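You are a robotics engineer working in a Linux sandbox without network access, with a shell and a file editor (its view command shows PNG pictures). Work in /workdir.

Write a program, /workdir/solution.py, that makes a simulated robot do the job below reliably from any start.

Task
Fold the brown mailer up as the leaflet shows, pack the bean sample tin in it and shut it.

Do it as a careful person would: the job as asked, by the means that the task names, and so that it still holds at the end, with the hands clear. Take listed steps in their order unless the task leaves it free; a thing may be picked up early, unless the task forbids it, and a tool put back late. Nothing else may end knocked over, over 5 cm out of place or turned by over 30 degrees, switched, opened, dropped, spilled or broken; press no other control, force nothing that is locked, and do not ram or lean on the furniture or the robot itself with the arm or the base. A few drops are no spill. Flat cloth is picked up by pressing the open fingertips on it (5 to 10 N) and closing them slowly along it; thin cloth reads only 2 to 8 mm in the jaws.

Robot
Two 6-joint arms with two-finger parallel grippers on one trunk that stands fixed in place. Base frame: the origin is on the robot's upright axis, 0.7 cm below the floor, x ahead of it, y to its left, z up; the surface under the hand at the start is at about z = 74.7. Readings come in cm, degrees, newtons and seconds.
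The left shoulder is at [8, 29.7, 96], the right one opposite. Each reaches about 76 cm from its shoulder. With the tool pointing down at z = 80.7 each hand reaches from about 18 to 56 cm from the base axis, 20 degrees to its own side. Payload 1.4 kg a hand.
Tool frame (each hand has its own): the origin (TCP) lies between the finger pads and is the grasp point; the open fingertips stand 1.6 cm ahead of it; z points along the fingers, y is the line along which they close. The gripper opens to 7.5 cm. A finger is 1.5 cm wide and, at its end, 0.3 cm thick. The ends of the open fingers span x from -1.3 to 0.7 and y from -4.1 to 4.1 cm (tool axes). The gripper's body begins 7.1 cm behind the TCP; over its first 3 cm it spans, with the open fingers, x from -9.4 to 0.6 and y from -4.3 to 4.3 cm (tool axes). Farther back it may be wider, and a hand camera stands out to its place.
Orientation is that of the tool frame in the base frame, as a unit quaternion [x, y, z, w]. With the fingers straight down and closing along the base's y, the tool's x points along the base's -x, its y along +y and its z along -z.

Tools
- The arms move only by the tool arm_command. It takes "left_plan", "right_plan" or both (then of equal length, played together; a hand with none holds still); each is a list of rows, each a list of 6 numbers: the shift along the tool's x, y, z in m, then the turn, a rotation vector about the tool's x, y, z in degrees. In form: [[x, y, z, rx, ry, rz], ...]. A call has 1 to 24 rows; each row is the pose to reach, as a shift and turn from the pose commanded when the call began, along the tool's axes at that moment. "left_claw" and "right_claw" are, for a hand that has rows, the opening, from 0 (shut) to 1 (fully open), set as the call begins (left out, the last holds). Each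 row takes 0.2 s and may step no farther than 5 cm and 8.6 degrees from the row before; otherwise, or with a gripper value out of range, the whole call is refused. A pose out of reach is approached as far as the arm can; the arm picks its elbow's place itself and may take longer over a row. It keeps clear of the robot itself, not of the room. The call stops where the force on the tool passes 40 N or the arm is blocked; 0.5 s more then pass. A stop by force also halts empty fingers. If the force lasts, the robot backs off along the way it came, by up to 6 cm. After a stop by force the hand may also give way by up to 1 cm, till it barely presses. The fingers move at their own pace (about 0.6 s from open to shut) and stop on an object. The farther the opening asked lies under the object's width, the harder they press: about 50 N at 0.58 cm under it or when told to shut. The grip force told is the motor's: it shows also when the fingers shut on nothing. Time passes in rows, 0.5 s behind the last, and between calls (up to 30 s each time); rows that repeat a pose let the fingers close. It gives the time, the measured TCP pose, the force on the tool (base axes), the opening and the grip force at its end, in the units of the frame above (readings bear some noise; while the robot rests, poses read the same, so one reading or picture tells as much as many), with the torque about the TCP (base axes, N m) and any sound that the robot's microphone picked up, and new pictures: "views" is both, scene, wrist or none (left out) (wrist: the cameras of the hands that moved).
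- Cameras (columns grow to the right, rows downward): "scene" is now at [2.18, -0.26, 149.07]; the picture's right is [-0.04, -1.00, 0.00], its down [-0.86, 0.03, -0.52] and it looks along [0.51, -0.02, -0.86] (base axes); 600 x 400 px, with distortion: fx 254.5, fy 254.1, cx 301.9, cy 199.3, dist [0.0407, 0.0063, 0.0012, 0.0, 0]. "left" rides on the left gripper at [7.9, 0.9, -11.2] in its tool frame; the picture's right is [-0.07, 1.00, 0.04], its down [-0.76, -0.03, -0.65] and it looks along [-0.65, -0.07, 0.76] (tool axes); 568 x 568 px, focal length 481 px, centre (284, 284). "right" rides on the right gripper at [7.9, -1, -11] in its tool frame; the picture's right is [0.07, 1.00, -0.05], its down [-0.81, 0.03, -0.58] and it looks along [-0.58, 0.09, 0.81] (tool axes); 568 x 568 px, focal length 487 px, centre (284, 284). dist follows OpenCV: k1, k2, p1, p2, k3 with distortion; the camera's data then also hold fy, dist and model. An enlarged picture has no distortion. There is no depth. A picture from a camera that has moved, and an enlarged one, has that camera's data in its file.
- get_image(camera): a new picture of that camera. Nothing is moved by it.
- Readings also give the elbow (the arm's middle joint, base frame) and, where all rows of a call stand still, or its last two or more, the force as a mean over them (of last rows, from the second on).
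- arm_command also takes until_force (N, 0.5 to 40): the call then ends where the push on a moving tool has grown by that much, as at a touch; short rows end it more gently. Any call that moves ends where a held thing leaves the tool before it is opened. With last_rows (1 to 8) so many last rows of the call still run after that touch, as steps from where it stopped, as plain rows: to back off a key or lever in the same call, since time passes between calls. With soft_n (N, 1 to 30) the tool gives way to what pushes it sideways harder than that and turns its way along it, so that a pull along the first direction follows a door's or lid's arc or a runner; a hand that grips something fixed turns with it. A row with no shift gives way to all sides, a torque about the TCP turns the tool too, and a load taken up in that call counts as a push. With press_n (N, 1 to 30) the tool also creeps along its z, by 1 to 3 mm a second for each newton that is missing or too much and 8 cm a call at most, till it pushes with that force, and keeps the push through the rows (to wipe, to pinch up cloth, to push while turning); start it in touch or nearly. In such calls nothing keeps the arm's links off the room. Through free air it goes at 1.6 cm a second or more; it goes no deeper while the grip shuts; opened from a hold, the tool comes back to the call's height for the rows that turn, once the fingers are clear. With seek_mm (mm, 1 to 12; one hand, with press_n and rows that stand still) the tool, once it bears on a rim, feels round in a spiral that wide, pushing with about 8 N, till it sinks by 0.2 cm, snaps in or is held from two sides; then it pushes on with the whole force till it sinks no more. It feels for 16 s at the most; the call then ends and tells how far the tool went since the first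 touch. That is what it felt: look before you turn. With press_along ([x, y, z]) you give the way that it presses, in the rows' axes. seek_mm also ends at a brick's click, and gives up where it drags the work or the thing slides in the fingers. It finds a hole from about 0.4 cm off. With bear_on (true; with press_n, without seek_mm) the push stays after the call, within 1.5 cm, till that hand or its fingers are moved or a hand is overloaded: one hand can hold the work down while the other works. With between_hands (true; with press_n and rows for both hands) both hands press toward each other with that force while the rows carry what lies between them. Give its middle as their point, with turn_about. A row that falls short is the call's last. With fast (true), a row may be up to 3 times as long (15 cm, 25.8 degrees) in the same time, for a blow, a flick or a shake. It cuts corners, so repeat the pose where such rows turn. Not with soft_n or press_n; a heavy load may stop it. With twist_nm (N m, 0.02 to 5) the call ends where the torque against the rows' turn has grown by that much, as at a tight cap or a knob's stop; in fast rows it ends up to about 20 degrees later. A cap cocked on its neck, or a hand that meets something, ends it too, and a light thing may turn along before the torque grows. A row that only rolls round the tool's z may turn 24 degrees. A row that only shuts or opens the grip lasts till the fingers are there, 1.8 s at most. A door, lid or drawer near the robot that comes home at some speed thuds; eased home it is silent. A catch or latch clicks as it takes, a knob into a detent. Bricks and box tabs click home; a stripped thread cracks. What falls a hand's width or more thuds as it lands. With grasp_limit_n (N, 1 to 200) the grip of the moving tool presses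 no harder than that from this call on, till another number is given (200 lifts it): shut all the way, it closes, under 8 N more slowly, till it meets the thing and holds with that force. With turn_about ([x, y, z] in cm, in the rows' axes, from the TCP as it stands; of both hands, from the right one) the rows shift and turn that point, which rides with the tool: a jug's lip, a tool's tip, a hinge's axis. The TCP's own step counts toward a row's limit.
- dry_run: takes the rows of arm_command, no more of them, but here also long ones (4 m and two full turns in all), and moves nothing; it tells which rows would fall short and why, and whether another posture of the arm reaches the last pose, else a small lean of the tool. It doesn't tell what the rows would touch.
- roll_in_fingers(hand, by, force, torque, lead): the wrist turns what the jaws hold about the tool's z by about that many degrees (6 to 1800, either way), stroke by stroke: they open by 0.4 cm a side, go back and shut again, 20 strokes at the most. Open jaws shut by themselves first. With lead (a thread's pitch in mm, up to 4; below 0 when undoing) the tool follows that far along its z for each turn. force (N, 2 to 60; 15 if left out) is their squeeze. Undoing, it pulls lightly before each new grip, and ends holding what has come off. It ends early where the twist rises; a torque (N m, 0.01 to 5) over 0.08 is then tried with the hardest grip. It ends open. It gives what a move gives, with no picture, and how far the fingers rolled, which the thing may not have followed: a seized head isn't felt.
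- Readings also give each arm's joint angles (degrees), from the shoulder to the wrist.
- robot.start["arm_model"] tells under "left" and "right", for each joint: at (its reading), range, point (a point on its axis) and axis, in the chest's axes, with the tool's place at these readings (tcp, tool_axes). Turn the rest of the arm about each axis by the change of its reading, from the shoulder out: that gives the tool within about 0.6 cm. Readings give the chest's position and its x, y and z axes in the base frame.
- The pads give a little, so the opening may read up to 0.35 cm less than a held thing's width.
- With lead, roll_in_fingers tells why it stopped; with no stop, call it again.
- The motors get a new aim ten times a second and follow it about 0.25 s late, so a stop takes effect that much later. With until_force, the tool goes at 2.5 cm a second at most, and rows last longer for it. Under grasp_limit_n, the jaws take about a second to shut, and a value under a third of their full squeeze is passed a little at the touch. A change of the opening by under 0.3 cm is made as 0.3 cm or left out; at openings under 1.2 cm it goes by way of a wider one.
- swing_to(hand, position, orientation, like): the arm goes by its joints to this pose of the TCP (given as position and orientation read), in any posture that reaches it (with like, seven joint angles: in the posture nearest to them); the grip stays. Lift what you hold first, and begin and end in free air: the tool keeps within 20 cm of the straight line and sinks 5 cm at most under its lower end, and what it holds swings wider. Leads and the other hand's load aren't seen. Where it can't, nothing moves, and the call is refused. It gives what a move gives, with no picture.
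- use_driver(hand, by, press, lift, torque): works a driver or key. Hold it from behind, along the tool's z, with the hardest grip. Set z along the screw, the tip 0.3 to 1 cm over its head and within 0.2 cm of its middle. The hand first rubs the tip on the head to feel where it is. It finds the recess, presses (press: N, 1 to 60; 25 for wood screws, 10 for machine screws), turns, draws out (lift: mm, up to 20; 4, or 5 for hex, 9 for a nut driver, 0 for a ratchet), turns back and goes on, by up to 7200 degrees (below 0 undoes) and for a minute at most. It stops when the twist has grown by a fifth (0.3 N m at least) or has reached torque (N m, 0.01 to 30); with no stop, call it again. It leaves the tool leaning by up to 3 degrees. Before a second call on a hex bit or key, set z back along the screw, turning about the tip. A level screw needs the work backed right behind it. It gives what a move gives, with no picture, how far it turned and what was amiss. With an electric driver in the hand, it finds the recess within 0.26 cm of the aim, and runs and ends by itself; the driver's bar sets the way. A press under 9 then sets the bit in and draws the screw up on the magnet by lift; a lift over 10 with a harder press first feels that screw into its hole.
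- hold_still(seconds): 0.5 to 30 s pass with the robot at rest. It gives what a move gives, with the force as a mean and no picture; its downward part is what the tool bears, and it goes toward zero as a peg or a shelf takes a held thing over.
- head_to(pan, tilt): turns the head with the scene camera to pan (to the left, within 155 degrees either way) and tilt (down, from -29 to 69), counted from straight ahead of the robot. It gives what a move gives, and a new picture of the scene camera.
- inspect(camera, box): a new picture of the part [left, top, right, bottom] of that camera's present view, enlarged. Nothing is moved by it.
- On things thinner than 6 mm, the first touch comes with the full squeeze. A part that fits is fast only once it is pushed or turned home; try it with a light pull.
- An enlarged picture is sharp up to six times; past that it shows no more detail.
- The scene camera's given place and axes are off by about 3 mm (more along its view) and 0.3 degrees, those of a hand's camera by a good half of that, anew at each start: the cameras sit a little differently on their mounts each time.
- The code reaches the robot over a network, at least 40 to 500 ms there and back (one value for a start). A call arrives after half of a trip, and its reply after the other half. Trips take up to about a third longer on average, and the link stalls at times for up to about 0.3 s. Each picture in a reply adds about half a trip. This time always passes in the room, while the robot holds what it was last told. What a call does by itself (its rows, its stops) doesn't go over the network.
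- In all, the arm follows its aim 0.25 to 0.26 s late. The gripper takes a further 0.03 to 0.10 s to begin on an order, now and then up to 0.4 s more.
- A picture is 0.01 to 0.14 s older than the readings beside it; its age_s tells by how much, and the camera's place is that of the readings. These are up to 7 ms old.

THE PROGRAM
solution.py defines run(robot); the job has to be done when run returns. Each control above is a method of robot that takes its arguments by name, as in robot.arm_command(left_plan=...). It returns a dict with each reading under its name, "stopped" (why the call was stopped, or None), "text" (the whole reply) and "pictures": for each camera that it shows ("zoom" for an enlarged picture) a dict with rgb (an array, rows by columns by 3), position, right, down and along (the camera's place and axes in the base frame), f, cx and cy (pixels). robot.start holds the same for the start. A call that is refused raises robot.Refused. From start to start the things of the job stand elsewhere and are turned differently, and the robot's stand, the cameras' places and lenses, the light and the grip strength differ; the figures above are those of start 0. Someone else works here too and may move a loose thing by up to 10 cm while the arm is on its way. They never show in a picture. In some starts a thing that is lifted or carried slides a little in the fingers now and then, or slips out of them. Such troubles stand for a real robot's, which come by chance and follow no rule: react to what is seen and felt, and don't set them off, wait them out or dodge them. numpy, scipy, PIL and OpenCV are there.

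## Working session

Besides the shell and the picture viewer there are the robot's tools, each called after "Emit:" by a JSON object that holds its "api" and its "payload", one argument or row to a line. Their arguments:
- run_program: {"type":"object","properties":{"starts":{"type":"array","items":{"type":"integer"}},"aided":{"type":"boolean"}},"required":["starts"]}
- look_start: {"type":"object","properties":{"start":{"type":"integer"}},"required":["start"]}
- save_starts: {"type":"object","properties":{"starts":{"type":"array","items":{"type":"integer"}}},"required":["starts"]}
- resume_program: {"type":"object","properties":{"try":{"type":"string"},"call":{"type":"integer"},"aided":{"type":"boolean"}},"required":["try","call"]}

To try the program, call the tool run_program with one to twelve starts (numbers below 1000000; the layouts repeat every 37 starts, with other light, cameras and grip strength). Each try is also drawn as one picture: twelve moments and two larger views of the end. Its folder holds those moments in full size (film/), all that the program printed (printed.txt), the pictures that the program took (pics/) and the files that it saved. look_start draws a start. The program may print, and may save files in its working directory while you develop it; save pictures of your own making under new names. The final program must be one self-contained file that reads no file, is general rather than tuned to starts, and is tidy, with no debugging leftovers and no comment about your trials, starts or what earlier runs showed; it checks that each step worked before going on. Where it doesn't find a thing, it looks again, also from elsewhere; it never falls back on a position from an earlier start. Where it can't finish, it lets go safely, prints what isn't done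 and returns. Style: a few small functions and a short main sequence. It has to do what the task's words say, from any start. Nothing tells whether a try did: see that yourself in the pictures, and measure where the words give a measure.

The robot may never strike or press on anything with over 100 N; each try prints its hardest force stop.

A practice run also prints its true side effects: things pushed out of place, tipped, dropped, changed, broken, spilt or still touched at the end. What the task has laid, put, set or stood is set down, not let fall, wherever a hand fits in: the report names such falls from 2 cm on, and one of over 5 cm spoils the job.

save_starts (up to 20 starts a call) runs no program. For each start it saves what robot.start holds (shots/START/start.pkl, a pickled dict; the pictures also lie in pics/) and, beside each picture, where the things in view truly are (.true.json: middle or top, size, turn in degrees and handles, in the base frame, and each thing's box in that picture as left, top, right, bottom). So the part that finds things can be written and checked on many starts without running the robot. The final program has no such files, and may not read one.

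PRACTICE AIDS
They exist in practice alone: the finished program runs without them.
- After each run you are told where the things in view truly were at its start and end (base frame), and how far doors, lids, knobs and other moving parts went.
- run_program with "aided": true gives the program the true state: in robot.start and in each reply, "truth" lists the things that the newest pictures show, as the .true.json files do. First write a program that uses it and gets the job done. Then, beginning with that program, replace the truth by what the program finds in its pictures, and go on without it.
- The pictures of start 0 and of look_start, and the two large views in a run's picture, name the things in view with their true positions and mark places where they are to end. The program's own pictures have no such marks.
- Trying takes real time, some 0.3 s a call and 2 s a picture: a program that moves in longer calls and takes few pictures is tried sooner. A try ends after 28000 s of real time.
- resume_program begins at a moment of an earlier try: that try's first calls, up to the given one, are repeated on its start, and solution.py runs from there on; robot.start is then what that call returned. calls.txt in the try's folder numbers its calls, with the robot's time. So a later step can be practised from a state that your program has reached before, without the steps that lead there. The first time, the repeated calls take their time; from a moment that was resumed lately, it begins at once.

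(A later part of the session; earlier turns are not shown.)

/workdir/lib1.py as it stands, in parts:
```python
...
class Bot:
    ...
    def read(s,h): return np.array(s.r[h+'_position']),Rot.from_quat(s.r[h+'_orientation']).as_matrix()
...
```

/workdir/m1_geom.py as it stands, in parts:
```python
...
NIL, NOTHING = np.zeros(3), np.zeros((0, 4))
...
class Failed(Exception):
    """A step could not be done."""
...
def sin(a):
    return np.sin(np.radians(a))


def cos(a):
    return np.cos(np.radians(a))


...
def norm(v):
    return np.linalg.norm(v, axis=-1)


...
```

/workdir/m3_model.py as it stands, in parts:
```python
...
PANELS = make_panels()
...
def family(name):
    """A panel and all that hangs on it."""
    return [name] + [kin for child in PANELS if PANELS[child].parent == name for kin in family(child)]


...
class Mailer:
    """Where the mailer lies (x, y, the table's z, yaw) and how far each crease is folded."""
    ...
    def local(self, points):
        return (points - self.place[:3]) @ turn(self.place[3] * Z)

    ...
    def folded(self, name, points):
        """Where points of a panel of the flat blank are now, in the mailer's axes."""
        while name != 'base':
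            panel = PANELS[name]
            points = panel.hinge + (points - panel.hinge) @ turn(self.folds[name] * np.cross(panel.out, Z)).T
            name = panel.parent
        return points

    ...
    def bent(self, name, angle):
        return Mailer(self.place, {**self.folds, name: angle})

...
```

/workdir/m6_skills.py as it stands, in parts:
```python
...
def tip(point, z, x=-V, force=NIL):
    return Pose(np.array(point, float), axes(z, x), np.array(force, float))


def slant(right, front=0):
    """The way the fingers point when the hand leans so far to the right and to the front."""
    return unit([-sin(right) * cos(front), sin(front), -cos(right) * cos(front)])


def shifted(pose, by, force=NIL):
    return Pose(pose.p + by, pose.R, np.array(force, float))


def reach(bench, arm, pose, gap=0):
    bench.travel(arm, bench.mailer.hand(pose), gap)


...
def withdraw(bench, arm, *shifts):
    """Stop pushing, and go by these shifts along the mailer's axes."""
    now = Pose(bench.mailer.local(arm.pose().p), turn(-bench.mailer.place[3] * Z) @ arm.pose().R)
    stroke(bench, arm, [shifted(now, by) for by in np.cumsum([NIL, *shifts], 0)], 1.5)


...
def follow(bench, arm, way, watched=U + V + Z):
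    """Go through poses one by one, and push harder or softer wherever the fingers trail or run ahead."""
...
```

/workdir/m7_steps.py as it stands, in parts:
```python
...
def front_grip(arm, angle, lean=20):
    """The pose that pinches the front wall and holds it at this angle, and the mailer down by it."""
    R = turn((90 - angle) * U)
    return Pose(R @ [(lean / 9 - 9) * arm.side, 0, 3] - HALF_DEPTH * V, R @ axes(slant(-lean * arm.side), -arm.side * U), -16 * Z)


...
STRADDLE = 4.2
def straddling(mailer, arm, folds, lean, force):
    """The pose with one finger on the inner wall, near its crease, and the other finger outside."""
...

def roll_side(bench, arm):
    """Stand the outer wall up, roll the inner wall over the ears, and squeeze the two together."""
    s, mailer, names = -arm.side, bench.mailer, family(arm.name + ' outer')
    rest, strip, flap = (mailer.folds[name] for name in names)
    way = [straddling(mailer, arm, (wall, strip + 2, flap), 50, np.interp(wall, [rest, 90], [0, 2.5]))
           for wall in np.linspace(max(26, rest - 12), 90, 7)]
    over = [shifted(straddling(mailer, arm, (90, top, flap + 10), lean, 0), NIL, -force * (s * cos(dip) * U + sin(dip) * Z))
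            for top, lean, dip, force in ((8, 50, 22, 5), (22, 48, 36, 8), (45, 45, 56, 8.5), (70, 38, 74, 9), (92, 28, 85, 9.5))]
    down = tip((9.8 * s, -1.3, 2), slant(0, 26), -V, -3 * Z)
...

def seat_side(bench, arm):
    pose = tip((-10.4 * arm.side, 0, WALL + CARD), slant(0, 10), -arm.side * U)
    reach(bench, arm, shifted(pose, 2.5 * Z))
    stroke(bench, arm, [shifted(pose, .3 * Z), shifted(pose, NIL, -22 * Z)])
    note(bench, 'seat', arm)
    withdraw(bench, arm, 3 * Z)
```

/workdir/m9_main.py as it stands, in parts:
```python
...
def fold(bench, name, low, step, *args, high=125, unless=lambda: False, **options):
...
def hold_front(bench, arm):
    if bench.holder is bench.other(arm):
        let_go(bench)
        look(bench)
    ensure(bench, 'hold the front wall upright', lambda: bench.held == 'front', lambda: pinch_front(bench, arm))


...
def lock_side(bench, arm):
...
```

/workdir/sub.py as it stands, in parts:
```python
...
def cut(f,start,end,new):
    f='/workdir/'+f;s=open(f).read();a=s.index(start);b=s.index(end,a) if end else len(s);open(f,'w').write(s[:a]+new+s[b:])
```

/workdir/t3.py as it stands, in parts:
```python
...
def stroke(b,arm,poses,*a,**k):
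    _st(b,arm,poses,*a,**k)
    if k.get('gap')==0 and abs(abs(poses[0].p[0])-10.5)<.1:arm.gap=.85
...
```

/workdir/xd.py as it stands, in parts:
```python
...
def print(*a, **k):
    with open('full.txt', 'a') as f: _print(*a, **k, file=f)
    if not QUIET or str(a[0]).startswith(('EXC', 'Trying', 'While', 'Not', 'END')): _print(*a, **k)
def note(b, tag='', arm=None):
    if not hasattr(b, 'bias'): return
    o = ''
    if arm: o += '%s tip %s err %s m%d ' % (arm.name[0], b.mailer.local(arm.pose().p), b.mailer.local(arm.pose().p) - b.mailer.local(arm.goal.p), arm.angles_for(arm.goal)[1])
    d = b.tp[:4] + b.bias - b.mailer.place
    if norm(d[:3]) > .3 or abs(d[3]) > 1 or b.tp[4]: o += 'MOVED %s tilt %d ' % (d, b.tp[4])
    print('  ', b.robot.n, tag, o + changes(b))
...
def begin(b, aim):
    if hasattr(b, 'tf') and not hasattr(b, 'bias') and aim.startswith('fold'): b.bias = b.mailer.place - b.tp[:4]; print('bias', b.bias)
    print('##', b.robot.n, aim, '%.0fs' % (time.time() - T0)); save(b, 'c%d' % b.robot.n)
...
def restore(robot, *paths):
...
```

```bash
cd /workdir && cat m9_main.py xd.py x6.py x7.py; cat ft; cat sub.py
```

```text
# ---------------------------------------------------------------- the job

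def look(bench):
    """Take the free hands out of the way and see how the mailer stands."""
    bench.park(*(arm for arm in bench.arms if arm is not bench.holder))
    if bench.holder and not bench.held:
        let_go(bench)
        bench.park(*bench.arms)
    loose = [name for name in NAMES[1:] if name not in bench.locked]
    pic = bench.look_close(bench.mailer.world(3 * V + 5 * Z), 180)
    score = likeness(pic, np.vstack([arm.balls(arm.pose()) for arm in bench.arms]))
    bench.mailer = checked(bench, pic, fit_mailer(score, bench.mailer, loose))


def recover(bench):
    """Let go of everything, and take both hands away."""
    for _ in range(3):
        try:
            for arm in sorted(bench.arms, key=lambda arm: arm is bench.holder):
                if arm is bench.holder:
                    let_go(bench)
                elif bench.room(arm, arm.pose(), bench.things()) < 3:
                    bench.move({arm: [shifted(arm.pose(), -back * arm.pose().R[:, 2]) for back in (0, 0, 0, 6)]}, 1.5,
                               gap=arm.gap + 1.5 * (arm.gap > .1))
                arm.load = NOTHING
            bench.park(*bench.arms)
            return
        except (Failed, bench.robot.Refused) as trouble:
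            print('While letting go:', trouble)


def ensure(bench, aim, done, step, tries=3, check=look, needed=True):
    """Do a step and check it, again and again till its aim is reached."""
    for _ in range(tries):
        if done():
            return
        begin(bench, aim)
        try:
            step()
            check(bench)
        except (Failed, bench.robot.Refused) as trouble:
            print(f'Trying to {aim}: {trouble}')
            recover(bench)
            check(bench)
    if needed and not done():
        raise Failed(f'could not {aim}')


def astray(bench):
    return max(abs(bench.mailer.place - bench.station) / [.8, 1.2, 9, 2.2])


def fold(bench, name, low, step, *args, high=125, unless=lambda: False, **options):
    def attempt():
        if astray(bench) > 2 and not bench.held:
            drag_mailer(bench)
            look(bench)
        step(bench, *args)
    ensure(bench, f'fold the {name}', lambda: unless() or low < bench.mailer.folds[name] < high, attempt, **options)


def make_room(bench):
    survey(bench)
    for arm in bench.arms:
        calibrate(bench, arm, 5)
    bench.station = choose_station(bench)
    there = Mailer(bench.station)
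    keep_out = np.vstack([*(Mailer(place).footprint()[::2] for place in blank_path(bench, bench.fence)[2:]),
                          there.footprint() + [0, 0, 0, 1.5], placed(there, RIGHT_HAND_ROOM)])
    print('station', bench.station, 'blank', bench.mailer.place, 'tin', bench.tin, 'edge %.0f %.0f' % (atan(*bench.edge[0][1::-1, 0]), bench.edge[1][0]))
    ensure(bench, 'slide the tin aside', lambda: ball_gap(tin_balls(bench.tin), keep_out) > -.5,
           lambda: slide_tin(bench, keep_out), 4, find_tin)
    ensure(bench, 'turn the blank to face the robot', lambda: astray(bench) < 1, lambda: drag_mailer(bench), 6, find_blank, False)
    find_blank(bench, 1.5)
    for arm in bench.arms:
        arm.views = []
        calibrate(bench, arm, 11)


def raise_walls(bench):
    def past(name, angle):
        return lambda: bench.mailer.folds[name] > angle
    fold(bench, 'left front ear', 22, lift_ear, unless=past('front', 14), tries=4)
    fold(bench, 'front', 27, lift_front)
    fold(bench, 'back', 18, crease_back)
    fold(bench, 'back', 68, raise_back)


def hold_front(bench, arm):
    if bench.holder is bench.other(arm):
        let_go(bench)
        look(bench)
    ensure(bench, 'hold the front wall upright', lambda: bench.held == 'front', lambda: pinch_front(bench, arm))


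def fold_ears(bench, arm):
    hold_front(bench, bench.other(arm))
    for wall in 'back', 'front':
        fold(bench, f'{arm.name} {wall} ear', 70, fold_ear, arm, wall)


def lock_side(bench, arm):
    outer, top, inner = family(arm.name + ' outer')
    begin(bench, 'roll')
    roll_side(bench, arm)
    if bench.held == 'front':
        let_go(bench)
        bench.park(bench.other(arm))
    seat_side(bench, arm)
    bench.locked |= {'front', 'back', arm.name + ' front ear', arm.name + ' back ear', outer, top, inner}
    bench.mailer.folds.update(dict.fromkeys(bench.locked, 90))
    look(bench)


def fold_sides(bench):
    left, right = bench.arms
    fold_ears(bench, right)
    fold(bench, 'right outer', 32, raise_side, right)
    fold_ears(bench, left)
    ensure(bench, 'hold the ears down', lambda: bench.held == 'ears', lambda: hold_ears(bench))
    fold(bench, 'lid', -30, lean_lid, high=-4)
    lock_side(bench, right)
    hold_front(bench, right)
    fold(bench, 'left outer', 32, raise_side, left)
    lock_side(bench, left)


def pack(bench):
    def check(bench):
        look(bench)
        find_tin(bench)
    find_tin(bench)
    ensure(bench, 'pack the tin', lambda: norm(bench.mailer.local(bench.tin[:3])) < 5, lambda: pack_tin(bench), 7, check)
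    bench.packed, bench.tin = bench.mailer.local(bench.tin[:3]), None


def shut(bench):
    for arm in bench.arms[::-1]:
        fold(bench, arm.name + ' wing', 80, fold_wing, arm)
    fold(bench, 'lid', 30, lower_lid)
    fold(bench, 'tuck', 80, tuck_in)
    fold(bench, 'lid', 85, press_lid)

# ---- dev helpers
import pickle, time, os
np.set_printoptions(precision=1, suppress=True, linewidth=200)
_take = Rig.take
def take(self, reply):
    for l in reply['text'].split('\n'):
        if not l.startswith(('t:', 'left_', 'right_', 'chest', 'head', 'stops so')) and 'joints allow' not in l and 'pics/' not in l: print('  >>', l[:130])
    track(self, reply.get('truth'))
    return _take(self, reply)
Rig.take = take
class Count:
    def __init__(s, robot, n=0): s.r, s.n, s.start, s.Refused = robot, n, robot.start, robot.Refused
    def __getattr__(s, k):
        def f(**kw):
            r = getattr(s.r, k)(**kw); s.n += 1; return r
        return f
def short(n): return n.replace('brown mailer', '').replace(' wall', '').replace('lid wing', 'wing').replace(' flap', '').strip()
def true_place(truth):
    T = {short(t['name']): t for t in truth}; m = T.get('')
    if m is None: return None
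    A = [(0, 0)]; B = [m['centre'][:2]]
    for n in ('front', 'back', 'left outer', 'right outer'):
        if n in T: A += [PANELS[n].hinge[:2]]; B += [T[n]['pivot'][:2]]
    A = np.array(A) @ [1, 1j]; B = np.array(B) @ [1, 1j]
    a = np.angle(((B - B.mean()) * np.conj(A - A.mean())).sum() + 10 * np.exp(1j * np.radians(m['yaw']))); o = B.mean() - A.mean() * np.exp(1j * a)
    return np.array([o.real, o.imag, m['centre'][2], np.degrees(a), m['tilt']])
SHOTS = []
USE_TRUTH = True
QUIET = True
def track(b, T):
    if not T: return
    if not hasattr(b, 'tf'): b.tf = dict.fromkeys(PANELS, 0.); b.tp = None; b.shown = dict(b.tf)
    b.fresh = set()
    for t in T:
        if 'now' in t and short(t['name']) in PANELS: b.tf[short(t['name'])] = t['now']; b.fresh.add(short(t['name']))
    p = true_place(T)
    if p is not None and (b.tp is None or len(b.fresh) > 4 or norm(p - b.tp) > .7): b.tp = p
def changes(b):
    o = ''
    for n, v in b.tf.items():
        if abs(v - b.shown[n]) > 2.5: o += '%s=%.0f ' % (sh(n), v); b.shown[n] = v
    return o
def sh(n): return n.replace('left ', 'L').replace('right ', 'R').replace(' ear', 'E')
_print = print
def print(*a, **k):
    with open('full.txt', 'a') as f: _print(*a, **k, file=f)
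    if not QUIET or str(a[0]).startswith(('EXC', 'Trying', 'While', 'Not', 'END')): _print(*a, **k)
def note(b, tag='', arm=None):
    if not hasattr(b, 'bias'): return
    o = ''
    if arm: o += '%s tip %s err %s m%d ' % (arm.name[0], b.mailer.local(arm.pose().p), b.mailer.local(arm.pose().p) - b.mailer.local(arm.goal.p), arm.angles_for(arm.goal)[1])
    d = b.tp[:4] + b.bias - b.mailer.place
    if norm(d[:3]) > .3 or abs(d[3]) > 1 or b.tp[4]: o += 'MOVED %s tilt %d ' % (d, b.tp[4])
    print('  ', b.robot.n, tag, o + changes(b))
def trace(b, arm, extra):
    if not hasattr(b, 'bias'): return
    keep = dict(b.shown); note(b, '~ x%s' % extra, arm); b.shown = keep
def checked(b, pic, seen):
    if not hasattr(b, 'bias'):
        SHOTS.append((b.robot.n, pic, None, None, np.vstack([a.balls(a.pose()) for a in b.arms]), b.mailer.place, dict(b.mailer.folds), set(b.locked)))
        print('  SEE', len(SHOTS) - 1, seen.place, ' '.join('%s=%.0f' % (sh(n), v) for n, v in seen.folds.items() if abs(v) > 4 and n not in b.locked)); return seen
    track(b, b.seen.get('truth')); tr = Mailer(b.tp[:4] + b.bias, b.tf); tr.place[2] = seen.place[2]
    SHOTS.append((b.robot.n, pic, tr.place.copy(), dict(b.tf), np.vstack([a.balls(a.pose()) for a in b.arms]), b.mailer.place, dict(b.mailer.folds), set(b.locked)))
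    print('  LOOK', len(SHOTS) - 1, 'moved', (tr.place - b.mailer.place)[[0, 1, 3]], changes(b), '| vision', (seen.place - tr.place)[[0, 1, 3]],
          ' '.join('%s %.0f/%.0f' % (sh(n), seen.folds[n], v) for n, v in b.tf.items() if abs(seen.folds[n] - v) > 4.5 and n not in b.locked))
    tr.folds.update(dict.fromkeys(b.locked, 90))
    return tr if USE_TRUTH else seen
def begin(b, aim):
    if hasattr(b, 'tf') and not hasattr(b, 'bias') and aim.startswith('fold'): b.bias = b.mailer.place - b.tp[:4]; print('bias', b.bias)
    print('##', b.robot.n, aim, '%.0fs' % (time.time() - T0)); save(b, 'c%d' % b.robot.n)
T0 = time.time()
def save(b, name):
    r = b.robot; b.robot = None; st = dict(b.__dict__); st['arms'] = [{**a.__dict__, 'views': []} for a in b.arms]; st['holder'] = b.holder and b.holder.name; st['seen'] = None; st['mailer'] = b.mailer.__dict__; del st['left'], st['right']
    pickle.dump((r.n, st), open(name + '.ck', 'wb')) if False else open(name + '.ck', 'wb').write(pickle.dumps((r.n, plain(st)))); b.robot = r
def plain(x):
    if isinstance(x, Pose): return ('POSE', *x)
    if isinstance(x, dict): return {k: plain(v) for k, v in x.items()}
    if isinstance(x, list): return [plain(v) for v in x]
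    return x
def restore(robot, *paths):
    def off(path):
        st = pickle.load(open('/workdir/runs/' + path + '.ck', 'rb'))[1]['reply']
        return sum(norm(np.subtract(st[k + '_position'], robot.start[k + '_position'])) for k in ('left', 'right')) + abs(st['t'] - robot.start['t']) / 5
    path = min(paths, key=off); print('from', path, off(path))
    n, st = pickle.load(open('/workdir/runs/' + path + '.ck', 'rb')); b = Bench(Count(robot, n))
    for a, d in zip(b.arms, st.pop('arms')): a.__dict__.update({k: Pose(*v[1:]) if isinstance(v, tuple) else v for k, v in d.items()})
    b.mailer.__dict__.update(st.pop('mailer')); del st['robot']; b.__dict__.update(st)
    if b.grip is not None: b.grip = Pose(*b.grip[1:]); b.holder = getattr(b, b.holder); b.held = b.held or ('front' if b.grip.p[1] < -5 else None)
    return b
def run(robot):
    try: main(robot)
    except Exception as e:
        import traceback; print('EXC', repr(e), [(f.name, f.lineno) for f in traceback.extract_tb(e.__traceback__)][1:])
    print('END %.0fs' % (time.time() - T0)); robot.head_to(pan=-150, tilt=-25)
    pickle.dump(SHOTS, open('shots.pkl', 'wb')); pickle.dump(LOG, open('log.pkl', 'wb'))
_send = Rig.send
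def send(self, commands, options):
    n = max(map(len, commands.values())); P = [commands.get(a, [a.command] * n) for a in self.arms]
    g = [ball_gap(self.left.balls(l), self.right.balls(r)) for l, r in zip(*P)]; k = int(np.argmin(g))
    if g[k] < 1:
        A, B = self.left.balls(P[0][k]), self.right.balls(P[1][k]); G = cdist(A[:, :3], B[:, :3]) - A[:, 3:] - B[:, 3]
        print('  ARMS %.1f' % g[k], *np.unravel_index(G.argmin(), G.shape))
    for a in commands:
        q, m = min((inverse(a.side, *c[:2]) for c in commands[a]), key=lambda t: t[1])
        if m < 1: print('  LIMIT', a.name, q)
    ok = _send(self, commands, options)
    for a in commands: LOG.append((a.side, ok, a.q, inverse(a.side, *commands[a][-1][:2])[0], commands[a][-1].force, self.reply[a.name + '_ft_force'], self.reply[a.name + '_torque'], a.pose().p - a.goal.p))
    return ok
LOG = []
Rig.send = send
def main(robot):
    b=Bench(Count(robot));L,R=b.arms
    make_room(b);raise_walls(b);fold_sides(b);pack(b);shut(b)
def main(robot):
    bench=b=restore(robot,'075_start13/c393');left,right=b.arms
    hold_ears(b);look(b)
    fold(bench, 'lid', -30, lean_lid, high=-4)
    lock_side(bench, right)
    if not b.clicks: return
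    hold_front(bench, right)
    fold(bench, 'left outer', 32, raise_side, left)
    lock_side(bench, left);begin(b,'box')
#!/bin/sh
# ft run start [from-pattern] [to-pattern]; T=1 shows traces, VI=1 vision
sed -n "/${3:-bias\|^from}/,/${4:-^END}/p" /workdir/runs/$1_start$2/full.txt | grep -v '^EXC\|^END' | if [ -n "$T" ]; then cat; else grep -v '~ x'; fi | if [ -n "$VI" ]; then cat; else sed 's/| vision.*//'; fi | sed 's/out of reach, approached as far as the arm can//; s/  */ /g; s/\[ /[/g; s/\. / /g; s/\.\]/]/g; s/ \]/]/g; s/-0 /0 /g; s/ tilt 0//; s/fold the //; s/\([^0-9]\)0\./\1./g' | cut -c1-${W:-170}
def sub(f,a,b):
    s=open('/workdir/'+f).read();assert s.count(a)==1,(f,a,s.count(a));open('/workdir/'+f,'w').write(s.replace(a,b))
def cut(f,start,end,new):
    f='/workdir/'+f;s=open(f).read();a=s.index(start);b=s.index(end,a) if end else len(s);open(f,'w').write(s[:a]+new+s[b:])
```

```bash
cd /workdir && ./ft 080 13; ls runs/080_start13 runs/080_start13/film | head -50; ls runs | tail -30
```

```text
from 075_start13/c393 .11828427124747566
 398 notch l tip [-5.1 5.1 7] err [.8 -.5 1] m22 front=92 back=58 LbackE=104 
 399 notch l tip [-5.4 2.7 5.7] err [.5 -1.4 -.2] m21 back=80 LbackE=100 
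 400 notch l tip [-5.7 1.4 4.9] err [.2 -1.2 -.8] m21 back=92 LbackE=95 
 401 notch l tip [-5.7 1.4 4.8] err [.2 .2 -.3] m20 
 402 notch l tip [-6 -.4 4.2] err [-.1 .6 -.1] m18 back=88 
 403 notch l tip [-5.9 -.6 3.7] err [-.1 0 -.6] m19 
 406 alone l tip [-6 -.7 3.6] err [-.1 -.2 -.7] m19 
 LOOK 0 moved [0 .1 .8] 
## 409 lid 57s
 plan lid [.2 .1 0 0] [(30, 60, -120), (30, 60, -120), (30, 60, -120), (30, 60, -120)]
 417 top r tip [1 11.1 17.1] err [0 -.1 -.1] m59 lid=-20 
 LOOK 1 moved [0 0 0] lid=-8 LbackE=92 
## 421 roll 95s
 431 up r tip [12.2 -1.8 7.5] err [-.1 .2 .1] m37 Router=90 Rtop=4 
 432 over r tip [11.5 -2.4 7.2] err [-.2 -.4 -.1] m37 Rtop=13 Rinner=9 
 433 over r tip [10.8 -2.4 7] err [-.3 -.4 -.2] m37 Rtop=27 
 434 over r tip [10.2 -2.4 6.3] err [-.2 -.4 -.4] m38 Rtop=54 
 435 over r tip [10 -2.3 5.6] err [0 -.3 -.2] m40 Rtop=69 Rinner=18 
 436 over r tip [10.2 -2.4 5.6] err [.1 -.4 .4] m43 Rtop=72 Rinner=23 
 437 down 3.61 r tip [9.2 -2 1.7] err [-.6 -.7 -.3] m56 Rinner=82 
 438 shut .84 r tip [10.7 -1.9 1.6] err [.2 -.6 -.4] m55 Rtop=68 Rinner=112 
 440 off r tip [10.4 -4.2 8.2] err [0 .5 .1] m53 Router=60 Rtop=41 Rinner=62 
 443 seat r tip [10.5 -.2 6.3] err [.1 -.2 -.2] m47 Router=43 Rtop=46 Rinner=77 
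 LOOK 2 moved [0 .1 0] Router=46 Rtop=39 Rinner=59 
runs/080_start13:
c409.ck
c421.ck
calls.txt
film
film.png
full.txt
log.pkl
pics
printed.txt
shots.pkl
solution.py

runs/080_start13/film:
00_1001s.png
01_1001s.png
02_1055s.png
03_1055s.png
04_1055s.png
05_1114s.png
06_1114s.png
07_1133s.png
08_1133s.png
09_1133s.png
10_1133s.png
11_1133s.png
059_start3
060_start3
061_start3
062_start3
063_start3
064_start3
065_start3
066_start13
066_start2
066_start5
067_start13
068_start1
068_start13
068_start2
068_start5
069_start1
069_start13
069_start2
069_start5
070_start13
071_start13
072_start13
073_start13
074_start13
075_start13
076_start13
077_start13
078_start13
079_start13
080_start13
```

View /workdir/runs/080_start13/film.png

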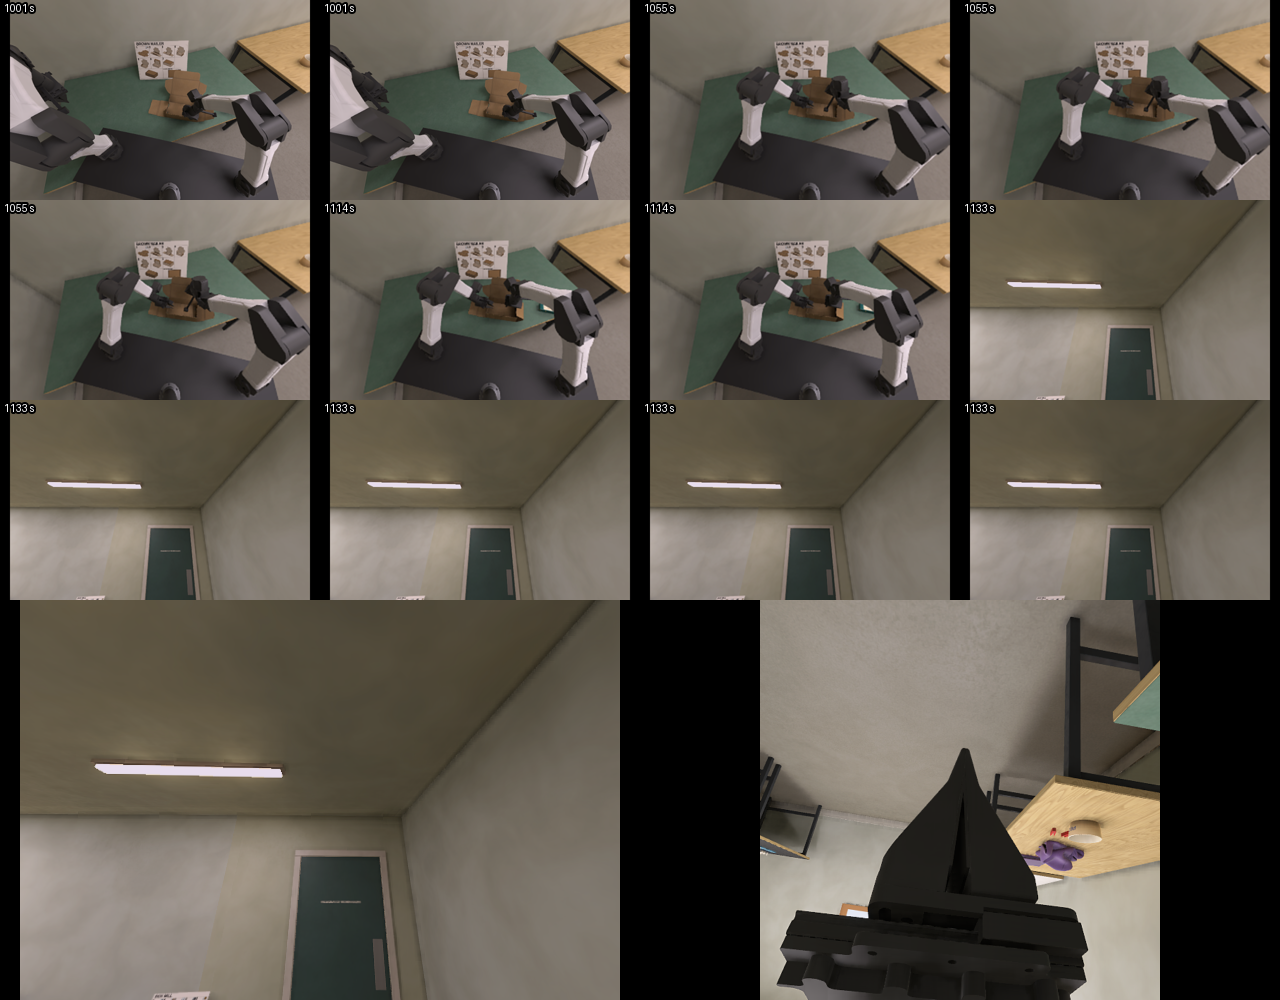

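```bash
cd /workdir && cat m6_tidy.py; for r in 054 055 060; do echo == $r; tail -40 runs/${r}_start3/printed.txt | cut -c1-200; done
```

```text
# ---------------------------------------------------------------- making room

RIGHT_HAND_ROOM = np.array([[28, -2, 2, 7], [33, -2, 2, 7]])
DRAG_SPOTS = [*product(['base'], (0, 7, -7), [0]), *product(['back'], (0, 7, -7), [9.5]), *product(['lid'], (0, 7, -7), [19]),
              ('left outer', -14, 0), ('left inner', -21, 0), ('right outer', 14, 0), ('right inner', 21, 0)]


def ridge(arm):
    return np.array([-10.5 * arm.side, 0, WALL + CARD])


def placed(mailer, balls):
    return np.column_stack([mailer.world(balls[:, :3]), balls[:, 3]])


def choose_station(bench):
    """Where the blank should lie: on the table, in reach of both arms, and with room beside the leaflet."""
    def cost(place):
        mailer = Mailer(place)
        inland = bench.inland(mailer.world(np.array([[12, 0, 0], [9, -5, 0], [-18, -10, 0]])))
        lacks = [2.5 - ball_gap(mailer.footprint(), bench.fence), 3 - min(inland)]
        return np.sum(np.clip(lacks, 0, None) ** 2) + np.sum(((mailer.place - [41, 2, place[2], -90]) / [2, 7, 1, 5]) ** 2)
    return np.array(min(product((40, 41, 42), range(-7, 17), [bench.mailer.place[2]], (-93, -90, -88)), key=cost))


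def slide_path(start, goal, clearance):
    """Places along the table from start to goal, by a detour if the straight way has too little clearance."""
    def path(shift, share):
        via = (start + goal) / 2 + [*shift, 0, share * (goal[3] - start[3])]
        return np.vstack([np.linspace(start, via, 6)[:-1], np.linspace(via, goal, 6)])
    wanted = min(1.5, clearance(start), clearance(goal)) - .5
    return first_good((path(*option) for option in product(sorted(product(range(-12, 13, 4), repeat=2), key=norm), (0, .4, -.4))),
                      lambda places: min(map(clearance, places)) - wanted + 1)


def blank_path(bench, things):
    return slide_path(bench.mailer.place, bench.station,
                      lambda place: min(ball_gap(Mailer(place).footprint(), things), bench.inland(place[:3]) - 9))


def sliding(places, spot, R, force):
    """The poses of a fingertip that bears on a spot of a thing and slides it through these places."""
    points = np.array([Mailer(place).world(np.array(spot)) for place in places])
    pulls = [NIL, *(.42 * step / max(norm(step), .02) for step in np.diff(points, axis=0))]
    return ([Pose(points[0] + 3 * Z, R), Pose(points[0], R)] + [Pose(p, R, force * (pull - Z)) for p, pull in zip(points, pulls)]
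            + [Pose(points[-1], R, -force * Z), Pose(points[-1], R), Pose(points[-1] + 3 * Z, R)])


def way_ease(bench, arm, way):
    things = np.vstack([bench.fence, bench.mailer.balls()])
    things = things[things[:, 2] + things[:, 3] > way[1].p[2] + 1]
    return min(min(arm.angles_for(pose)[1] / 10, bench.room(arm, pose, things, True) / 2.5, bench.inland(pose.p) / 2)
               for pose in way[::2])


def slide(bench, ways):
    """Go along sliding ways, and at their ends pull harder till the fingers have got there."""
    def go(parts):
        if not bench.move(parts, 1.):
            raise Failed('a hand was stopped while it slid something')
    for arm, way in ways.items():
        bench.travel(arm, way[0], 0)
    go({arm: way[1:3] for arm, way in ways.items()})
    ends = {arm: shifted(way[-4], arm.pose().p - way[2].p, way[-4].force) for arm, way in ways.items()}
    go({arm: way[3:-3] for arm, way in ways.items()})
    for _ in range(6):
        misses = {arm: np.clip(end.p - arm.pose().p, -1, 1) * (U + V) for arm, end in ends.items()}
        if max(map(norm, misses.values())) < .25:
            break
        go({arm: [arm.goal._replace(force=arm.goal.force + 1.3 * miss)] for arm, miss in misses.items()})
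    go({arm: [shifted(pose, (arm.pose().p - pose.p) * (U + V), pose.force) for pose in way[-3:]] for arm, way in ways.items()})
    bench.park(*ways)


def drag_mailer(bench):
    """Press both hands on level parts of the mailer and slide it a part of its way to the station."""
    places = blank_path(bench, np.vstack([bench.fence, tin_balls(bench.tin)]))
    places = places[abs(places[:, 3] - places[0, 3]) < 42]
    spots = [bench.mailer.folded(name, np.array([u, v, CARD])) for name, u, v in DRAG_SPOTS]
    spots = [spot for spot in spots if spot[2] < 1] + [ridge(arm) for arm in bench.arms if arm.name + ' top' in bench.locked]

    def ways(arm):
        hands = [axes(turn(-90 * Z) @ slant(-20 * arm.side, front), turn(roll * Z) @ -U)
                 for roll, front in product((0, 70, -70), (15, 0, 30))]
        found = [first_good((sliding(places, spot, R, 12) for R in hands), lambda way: way_ease(bench, arm, way)) for spot in spots]
        return [(way, min(1, way_ease(bench, arm, way))) for way in found]

    def merit(pair):
        (left, a), (right, b) = pair
        gap = min(ball_gap(bench.left.balls(left[k]), bench.right.balls(right[k])) for k in (0, -1))
        return (30 * min(a, b, gap / 9) - abs(norm(left[1].p - right[1].p) - 22)
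                - norm(bench.mailer.local((left[1].p + right[1].p) / 2) - 5 * V) / 2)
    (left, _), (right, _) = best = max(product(*map(ways, bench.arms)), key=merit)
    print('  drag', places[-1], bench.mailer.local(left[1].p), bench.mailer.local(right[1].p), round(merit(best)))
    slide(bench, {bench.left: left, bench.right: right})


def slide_tin(bench, keep_out):
    """Press a fingertip on the tin and slide it towards the right arm, to a place outside these balls."""
    card = np.vstack([bench.mailer.footprint(), bench.fence])
    goals = [np.array([x, y, *bench.tin[2:]]) for x, y in product(range(30, 76, 2), range(-44, 16, 2))]
    goals = [goal for goal in goals if bench.inland(tin_balls(goal)[:, :3]).min() > 3 and ball_gap(tin_balls(goal), keep_out) > 1.5]
    goals.sort(key=lambda goal: abs(norm(goal[:2] - shoulder(-1)[:2]) - 42) + norm(goal - bench.tin) / 2)

    def ways():
        for goal in goals[:40:4]:
            places = slide_path(bench.tin, goal, lambda place: min(ball_gap(tin_balls(place), card), bench.inland(place[:3]) - 3))
            for lean, arm, roll in product((15, 30, 45, 58), bench.arms[::-1], (0, 80, -80)):
                out = unit((places[5, :3] - shoulder(arm.side)) * (U + V))
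                yield arm, sliding(places, TIN[2] * Z, axes(sin(lean) * out - cos(lean) * Z, -out) @ turn(roll * Z), 10)
    arm, way = first_good(ways(), lambda option: way_ease(bench, *option) / 1.5)
    print('  slide', arm.name, way[1].p, way[-2].p, way[0].R[:, 2], round(way_ease(bench, arm, way), 1))
    slide(bench, {arm: way})
== 054
162  
  hold [18.  0.] [-0.3  0.2 -1. ] [-0.5 -0.9 -0. ] -26.0 1.0
167 135 l tip [-8.1 -3.4  9.9] err [-0.1 -0.6 -0.5] m48 Rback ear=-1 lid=7 
169 released lid=1 
  plan back [7.5 6.1 4.9 4.6 4.3 4.1 3.9 3.8 3.5 3.4] [(60, 0, 40), (45, 0, 40), (45, -15, 40)]
  short 2.54  short 2.35  short 2.18  short 2.03177 top l tip [-7.4  1.4  3.3] err [ 0.6 -0.   1.8] m20 Lback ear=-42 Lwing=33 Rback ear=-42 back=153 Lfront ear=16 lid=-1 
179 swept Lback ear=-20 Rback ear=-21 back=89 
CHECKPOINT back 180
  plan right back ear [2.2 1.5 0.9 0.5 0.4 0.3 0.3 0.2 0.2 0.2 0.1 0.2 0.2 0.8 0.8 2.4] [(60, 0, -40), (60, 0, -40), (15, 45, -20)]
  hold [-4. -2.] [ 0.2  0.4 -0.9] [ 0.6 -0.8 -0.2] -18.0 1.0
  short -0.76192 top r tip [5.8 5.8 3.1] err [-0.6  0.6  1. ] m15 Rback ear=162 back=77 front=47 Lfront ear=24 
195 swept Rback ear=87 
  hold [7. 0.] [-0.3  0.2 -1. ] [ 0.8 -0.5 -0.3] -20.0 0.9
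209 pinched l tip [-5.8 -5.9  3.5] err [0.2 0.7 0.7] m52 MOVED [ 0.7 -0.1  0.  -1.3] tilt 0 front=88 
  plan right front ear [0.5 0.5 0.5 0.6 0.4 0.2 0.3 0.4 0.4 0.3 0.3 0.9 0.9 2.6] [(30, 30, -120), (45, 30, -120), (45, -15, -120)]
  short -0.70213 top r tip [ 6.4 -5.8  3.9] err [-0.1 -0.7  0.1] m41 Rfront ear=172 
215 swept Rfront ear=92 
CHECKPOINT ears 215
  plan tuck [2.1 1.8 1.4 1.4] [(60, 15, -60), (60, 15, -60), (60, 0, -60), (60, 0, -60)]
219 top r tip [ 7.6  6.4 21.3] err [ 0.1  0.  -0.2] m31 back=92 
221 swept back=90 
-1(0.5) 4(0.5) 9(0.4) 14(0.4) 20(0.3) 25(0.3) 31(0.3) 36(0.3) 43(0.2) 51(0.1) 63(0.0) 236 pried Rinner=25 
239 under r tip [22.1 -1.2  0.6] err [-0.5 -0.4  0.1] m33 Rinner=31 Rtop=2 front=77 
242 top r tip [ 7.  -0.8 10.8] err [ 0.  -0.9 -0.6] m48 Rinner=41 Rtop=7 Router=89 
244 raised Rinner=26 Rtop=1 Router=44 
CHECKPOINT raised 244
248 up r tip [11.7 -0.7  6.5] err [-0.3 -0.2  0.2] m31 Rtop=4 Rinner=30 Router=90 
250 25 r tip [10.6 -0.7  5.6] err [-0.6 -0.2 -0.2] m32 Rtop=25 Rinner=56 front=91 
252 55 r tip [10.6 -0.7  4.9] err [-0.4 -0.2 -0.3] m35 Rtop=51 
254 85 r tip [11.4 -1.2  3.7] err [ 0.1 -0.7 -1. ] m40 Rtop=82 Router=88 Rfront ear=90 Rinner=69 
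CHECKPOINT half 254
256 down 2.28 r tip [ 9.9 -2.7  2.2] err [-0.3 -2.2 -2.3] m62 Rtop=94 
258 down 2.07 r tip [ 9.8 -2.5  2.2] err [-0.4 -2.   0.2] m60 Rinner=77 Rtop=87 
260 shut 1.63 r tip [10.1 -2.5  2.2] err [-0.4 -2.   0.2] m60 Rinner=94 Rtop=76 
262 shut 1.77 r tip [10.2 -2.2  1.2] err [-0.3 -1.7 -0.8] m60 Rinner=109 Rtop=70 
264 shut 0.85 r tip [10.5 -2.2  1.2] err [ 0.  -1.7 -0.8] m60 Rtop=72 
266 off Rtop=74 Rinner=105 
CHECKPOINT right 266
== 055
  >> heard: click, click
270 seat r tip [10.5 -0.3  6.1] err [ 0.2 -0.3 -0.4] m43 Rtop=91 Rinner=88 
272 off 
  plan left back ear [3.  1.9 1.4 0.8 0.5 0.4 0.3 0.2 1.  0.9 1.7 2.9 2.8 3.8 4.  4.3] [(45, 0, 100), (60, 0, 60), (45, 45, 40)]
  hold [ 5. -2.] [-0.3  0.2 -1. ] [ 0.8 -0.5 -0.3] -22.0 0.7
  ARMS 0.4 40 47
  short -0.02289 top l tip [-6.2  5.2  2.4] err [ 0.3 -0.   0.3] m26 MOVED [-0.5  0.3  0.   0.8] tilt 0 Lback ear=172 
292 swept Lback ear=95 
  plan left front ear [0.4 0.3 0.2 0.2 0.2 0.2 0.2 0.2 0.3 1.2 1.4 2.  2.8] [(45, 30, 0), (45, 30, 0), (45, 0, -20)]
  short -0.64297 top l tip [-6.3 -5.6  3.7] err [ 0.2 -0.6 -0.1] m40 Lfront ear=172 
299 swept Lfront ear=91 
CHECKPOINT ears 299
-1(0.4) 4(0.4) 8(0.3) 14(0.3) 20(0.3) 25(0.2) 73(-0.8) 309 pried 
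312 under l tip [-21.5  -1.5   1.2] err [ 0.9 -0.7  0. ] m47 
315 top l tip [-6.7 -0.6 10.7] err [ 0.  -0.7 -0.6] m51 lid=-2 
317 raised 
CHECKPOINT raised 317
322 25 l tip [-9.8 -4.3  2.9] err [ 1.3 -3.8 -2.9] m40 MOVED [ 0.1 -0.3  0.  -1.1] tilt 0 
324 55 l tip [-10.2  -4.8   2.2] err [ 0.7 -4.3 -3. ] m42 Lfront ear=85 
326 80 l tip [-11.1  -4.5   2.1] err [ 0.1 -4.  -2.7] m45 Lfront ear=66 
328 down 2.58 l tip [-10.3  -2.9   0.4] err [-0.1 -2.4 -1. ] m63 Lfront ear=79 
330 shut 0.20 l tip [-10.3  -2.7   0.4] err [ 0.2 -2.2 -1. ] m63 Lfront ear=92 
333 off Lwing=32 
  ARMS 0.6 25 47
  >> left hand out of reach, approached as far as the arm can: row 16 (row 16: the arm would meet the other arm; short by 0.6 cm and 7.
EXC Failed('the left hand was stopped on its way') [('main', 1251), ('left_side', 1248), ('seat_side', 1157), ('reach', 756), ('travel', 662)]
== 060
  plan left wing [0.5 0.2 0.1 0.1 0.1 0.1 0.1 0.2] [(-15, 60, 120), (0, 60, 100), (15, 60, 80)]
  short -0.44302 top l tip [-12.7  10.5  12.1] err [0.2 0.5 0.7] m37 Lwing=-48 back=87 lid=-4 
304 swept Lwing=-7 lid=-2 
-1 3 6 10 13 17 22 27 31 35 39 44 52 320 pried Linner=16 
323 under l tip [-23.2  -1.    0.4] err [-0.3 -0.2  0. ] m47 
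326 top l tip [-7.8 -0.9 11.1] err [ 0.2 -0.8 -0.4] m50 Linner=30 Ltop=9 Louter=90 
328 raised Linner=17 Ltop=1 Louter=45 
CHECKPOINT raised 328
333 25 l tip [-10.1  -1.3   5. ] err [ 1.1 -0.8 -0.8] m39 Ltop=68 Lfront ear=93 Louter=90 Linner=34 
335 55 l tip [-10.   -2.6   3.6] err [ 1.  -2.1 -1.6] m40 Lfront ear=91 Louter=88 Ltop=92 Lback ear=93 
337 80 l tip [-10.7  -2.5   3.3] err [ 0.5 -2.  -1.5] m43 Lfront ear=90 Ltop=98 Linner=46 Lback ear=90 
339 down 2.69 l tip [-9.5 -2.6  1.3] err [ 0.7 -2.1 -0.1] m62 Linner=63 
341 shut 0.88 l tip [-10.4  -2.5   1.3] err [ 0.1 -2.  -0.1] m62 Linner=104 Ltop=76 
  >> heard: click, click
344 off Ltop=80 Linner=99 
351 seat l tip [-10.4  -0.3   6.3] err [-0.1 -0.3 -0.2] m47 Ltop=90 Linner=89 
353 off 
356 box 
CHECKPOINT box 356
```

```bash
cd /workdir
cat > e.py <<'E'
from sub import *
cut('m7_steps.py','def roll_side','def seat_side','''def creasing(mailer, arm, wall, top, lean, moments):
    """The straddling pose whose push gives these moments at the outer wall's foot and at its top."""
    s, (outer, strip, inner) = -arm.side, family(arm.name + ' outer')
    pose = straddling(mailer, arm, (wall, top, mailer.folds[inner] + 10), lean, 0)
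    finger = pose.p - STRADDLE / 2 * (s * cos(lean) * U - sin(lean) * Z)
    levers = [np.cross(-s * V, finger - mailer.bent(outer, wall).folded(name, PANELS[name].hinge)) for name in (outer, strip)]
    return shifted(pose, NIL, np.linalg.solve([*levers, V], [*moments, 0]))


def roll_side(bench, arm):
    """Stand the outer wall up, roll the inner wall over the ears, and squeeze the two together."""
    s, mailer, names = -arm.side, bench.mailer, family(arm.name + ' outer')
    rest, strip, flap = (mailer.folds[name] for name in names)
    way = [straddling(mailer, arm, (wall, strip + 2, flap), 50, np.interp(wall, [rest, 90], [0, 2.5]))
           for wall in np.linspace(max(26, rest - 12), 90, 7)]
    over = [shifted(straddling(mailer, arm, (90, top, flap + 10), lean, 0), NIL, -force * (s * cos(dip) * U + sin(dip) * Z))
            for top, lean, dip, force in ((8, 50, 22, 5), (22, 48, 36, 8), (45, 45, 56, 8.5), (64, 38, 72, 9))]
    out = [creasing(mailer, arm, wall, top, 30, (foot, 23)) for wall, top, foot in
           ((82, 78, 11), (72, 88, 7), (60, 97, 3), (48, 106, -1), (38, 114, -4))]
    home = [creasing(mailer, arm, wall, top, 28, (foot, 21)) for wall, top, foot in
            ((50, 104, 7), (62, 97, 12), (74, 93, 17), (84, 92, 22), (90, 94, 28))]
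    down = tip((9.8 * s, -1.3, 2), slant(0, 26), -V, -3 * Z)
    reach(bench, arm, shifted(way[0], 6 * s * U), STRADDLE)
    stroke(bench, arm, way[:1])
    follow(bench, arm, way[1:] + way[-1:])
    note(bench, 'up', arm)
    if bench.held == 'front':
        bench.grip = front_grip(bench.holder, 91)
    for pose in over:
        stroke(bench, arm, [pose], .3)
        note(bench, 'over', arm)
        if norm(mailer.local(arm.pose().p) - pose.p) > 2.3:
            raise Failed('the finger slid off the inner wall')
    follow(bench, arm, out + home, U + V)
    note(bench, 'home', arm)
    for _ in range(3):
        stroke(bench, arm, [down], .4, gap=3.6, grasp_limit_n=200)
        note(bench, 'down %.2f' % arm.gap, arm)
        stroke(bench, arm, [shifted(down, .7 * s * U)] * 4, gap=0)
        note(bench, 'shut %.2f' % arm.gap, arm)
        if .55 < arm.gap < 1.1:
            break
    stroke(bench, arm, [shifted(down, .7 * s * U)] * 2, gap=2.8)
    withdraw(bench, arm, -7 * down.R[:, 2])
    note(bench, 'off', arm)
    mailer.folds.update(dict.fromkeys(names, 90))


''')
E
python3 e.py && cat > x7.py <<'E'
def main(robot):
    bench=b=restore(robot,'080_start13/c421');left,right=b.arms
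    lock_side(bench, right)
    if not b.clicks: return
    hold_front(bench, right)
    fold(bench, 'left outer', 32, raise_side, left)
    lock_side(bench, left);begin(b,'box')
E
./mk x7.py && cat dl.py && python3 - <<'E'
exec(open('/workdir/dl.py').read())
class A: side=-1; name='right'
m=Mailer([41,0,74,-90])
for w,t,f in ((90,64,30),(82, 78, 11), (72, 88, 7), (60, 97, 3), (48, 106, -1), (38, 114, -4),(50, 104, 7), (62, 97, 12), (74, 93, 17), (84, 92, 22), (90, 94, 28)):
    p=creasing(m,A,w,t,30,(f,23)); print(w,t,p.p.round(1),p.force.round(1))
E
```

```text
import glob,time,pickle,os,sys
os.chdir('/workdir')
for f in sorted(glob.glob('m[1-9]_*.py')): exec(compile(open(f).read(),f,'exec'))
np.set_printoptions(precision=2,suppress=True,linewidth=200)
START=pickle.load(open('shots/0/start.pkl','rb'))
class Fake: start=START
90 64 [10.3 -2.   6.4] [-1.1  0.  -9.1]
82 78 [11.1 -2.   6.1] [ 0.6  0.  -9.5]
72 88 [12.1 -2.   5.9] [-0.3  0.  -9.2]
60 97 [13.4 -2.   5.5] [-1.4  0.  -8.9]
48 106 [14.5 -2.   4.8] [-2.5  0.  -8.5]
38 114 [15.2 -2.   4.1] [-3.4  0.  -8.1]
50 104 [14.3 -2.   5. ] [-3.4  0.  -8.1]
62 97 [13.1 -2.   5.5] [-2.5  0.  -8.4]
74 93 [11.8 -2.   5.6] [-1.5  0.  -8.7]
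84 92 [10.7 -2.   5.4] [-0.8  0.  -8.8]
90 94 [10.1 -2.   5.1] [-0.8  0.  -8.9]
```

Emit:
{"api": "resume_program", "payload": {
  "try": "080_start13",
  "call": 421,
  "aided": true
}}

```text
start 13: the program ran to its end; ended at 1112 s after 23 calls; force stops 0; side effects: roast box right inner is still touched; roast box left front ear is still touched; roast box left back ear is still touched; picture: runs/081_start13/film.png
truly, at the start (base frame, cm): brown mailer middle [37.8, 7.5, 74.4], turned -59.0 degrees; bean sample tin middle [61.8, -21.2, 75.9], turned -91.0 degrees; brown mailer inside top [38.2, 7.7, 74.5], turned -59.0 degrees; brown mailer left outer wall middle [30.6, 19.5, 74.4], turned to 0.0 degrees (shut 90.0, open 0.0); brown mailer left front ear middle [22.6, 14.1, 74.4], turned to -0.0 degrees (shut 90.0, open 0.0); brown mailer left wall top middle [28.8, 22.5, 74.4], turned to 0.0 degrees (shut 90.0, open 0.0); brown mailer front wall middle [29.4, 2.5, 74.4], turned to 0.0 degrees (shut 90.0, open 0.0); brown mailer left inner wall middle [27.0, 25.4, 74.4], turned to 0.0 degrees (shut 90.0, open 0.0); brown mailer left back ear middle [39.1, 24.0, 74.4], turned to 0.0 degrees (shut 90.0, open 0.0); brown mailer back wall middle [46.2, 12.6, 74.4], turned to -0.0 degrees (shut 90.0, open 0.0); brown mailer right outer wall middle [45.1, -4.5, 74.4], turned to 0.0 degrees (shut 90.0, open 0.0); brown mailer left lid wing middle [48.4, 28.0, 74.4], turned to 0.0 degrees (shut 90.0, open 0.0); brown mailer right front ear middle [36.5, -9.0, 74.4], turned to -0.0 degrees (shut 90.0, open 0.0); brown mailer lid middle [54.5, 17.5, 74.4], turned to -0.0 degrees (shut 90.0, open 0.0); brown mailer right back ear middle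 [53.1, 1.0, 74.4], turned to 0.0 degrees (shut 90.0, open 0.0); brown mailer right wall top middle [46.9, -7.5, 74.4], turned to 0.0 degrees (shut 90.0, open 0.0)
truly, at the end (base frame, cm): brown mailer middle [41.6, 0.7, 74.4], turned -87.0 degrees; bean sample tin middle [49.9, -32.1, 75.9], turned -92.0 degrees; brown mailer inside top [42.0, 0.8, 74.5], turned -87.0 degrees; brown mailer right wall top middle [42.4, -14.2, 78.9], turned to 113.9 degrees (shut 90.0, open 0.0); brown mailer right inner wall middle [42.2, -11.0, 80.1], turned to 0.8 degrees (shut 90.0, open 0.0); brown mailer left front ear middle [37.5, 10.9, 77.3], turned to 91.7 degrees (shut 90.0, open 0.0); brown mailer left back ear middle [44.8, 11.3, 77.5], turned to 92.1 degrees (shut 90.0, open 0.0); brown mailer right outer wall middle [42.3, -12.3, 76.6], turned to 44.3 degrees (shut 90.0, open 0.0); brown mailer right front ear middle [38.6, -9.9, 77.3], turned to 91.2 degrees (shut 90.0, open 0.0); brown mailer left outer wall middle [40.8, 14.7, 74.4], turned to 0.3 degrees (shut 90.0, open 0.0); brown mailer right back ear middle [45.9, -9.4, 77.5], turned to 92.2 degrees (shut 90.0, open 0.0); brown mailer front wall middle [35.0, 0.4, 77.5], turned to 92.0 degrees (shut 90.0, open 0.0); brown mailer back wall middle [48.3, 1.1, 77.5], turned to 88.4 degrees (shut 90.0, open 0.0); brown mailer left wall top middle [40.6, 18.2, 74.4], turned to 1.1 degrees (shut 90.0, open 0.0); brown mailer left lid wing middle [48.8, 13.2, 87.2], turned to 0.2 degrees (shut 90.0, open 0.0); brown mailer lid middle [49.4, 1.2, 87.1], turned to -7.6 degrees (shut 90.0, open 0.0)
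truly, parts that move: brown mailer left outer wall turns from 90 (shut) to 0 (open) degrees: 0 at the start, 0 to 0.3 on the way, 0.3 at the end; brown mailer left front ear turns from 90 (shut) to 0 (open) degrees: -0 at the start, -0 to 91.8 on the way, 91.7 at the end; brown mailer left wall top turns from 90 (shut) to 0 (open) degrees: 0 at the start, 0 to 1.1 on the way, 1.1 at the end; brown mailer front wall turns from 90 (shut) to 0 (open) degrees: 0 at the start, 0 to 92 on the way, 92 at the end; brown mailer left inner wall turns from 90 (shut) to 0 (open) degrees: 0 at the start, 0 to 1.1 on the way, 1 at the end; brown mailer left back ear turns from 90 (shut) to 0 (open) degrees: 0 at the start, 0 to 104.1 on the way, 92.1 at the end; brown mailer back wall turns from 90 (shut) to 0 (open) degrees: -0 at the start, -0 to 92 on the way, 88.4 at the end; brown mailer right outer wall turns from 90 (shut) to 0 (open) degrees: 0 at the start, 0 to 90.4 on the way, 44.3 at the end
EXC Failed('the right hand strayed from its way') [('main', 1795), ('lock_side', 1644), ('roll_side', 1422), ('follow', 1095)]
END 168s
```

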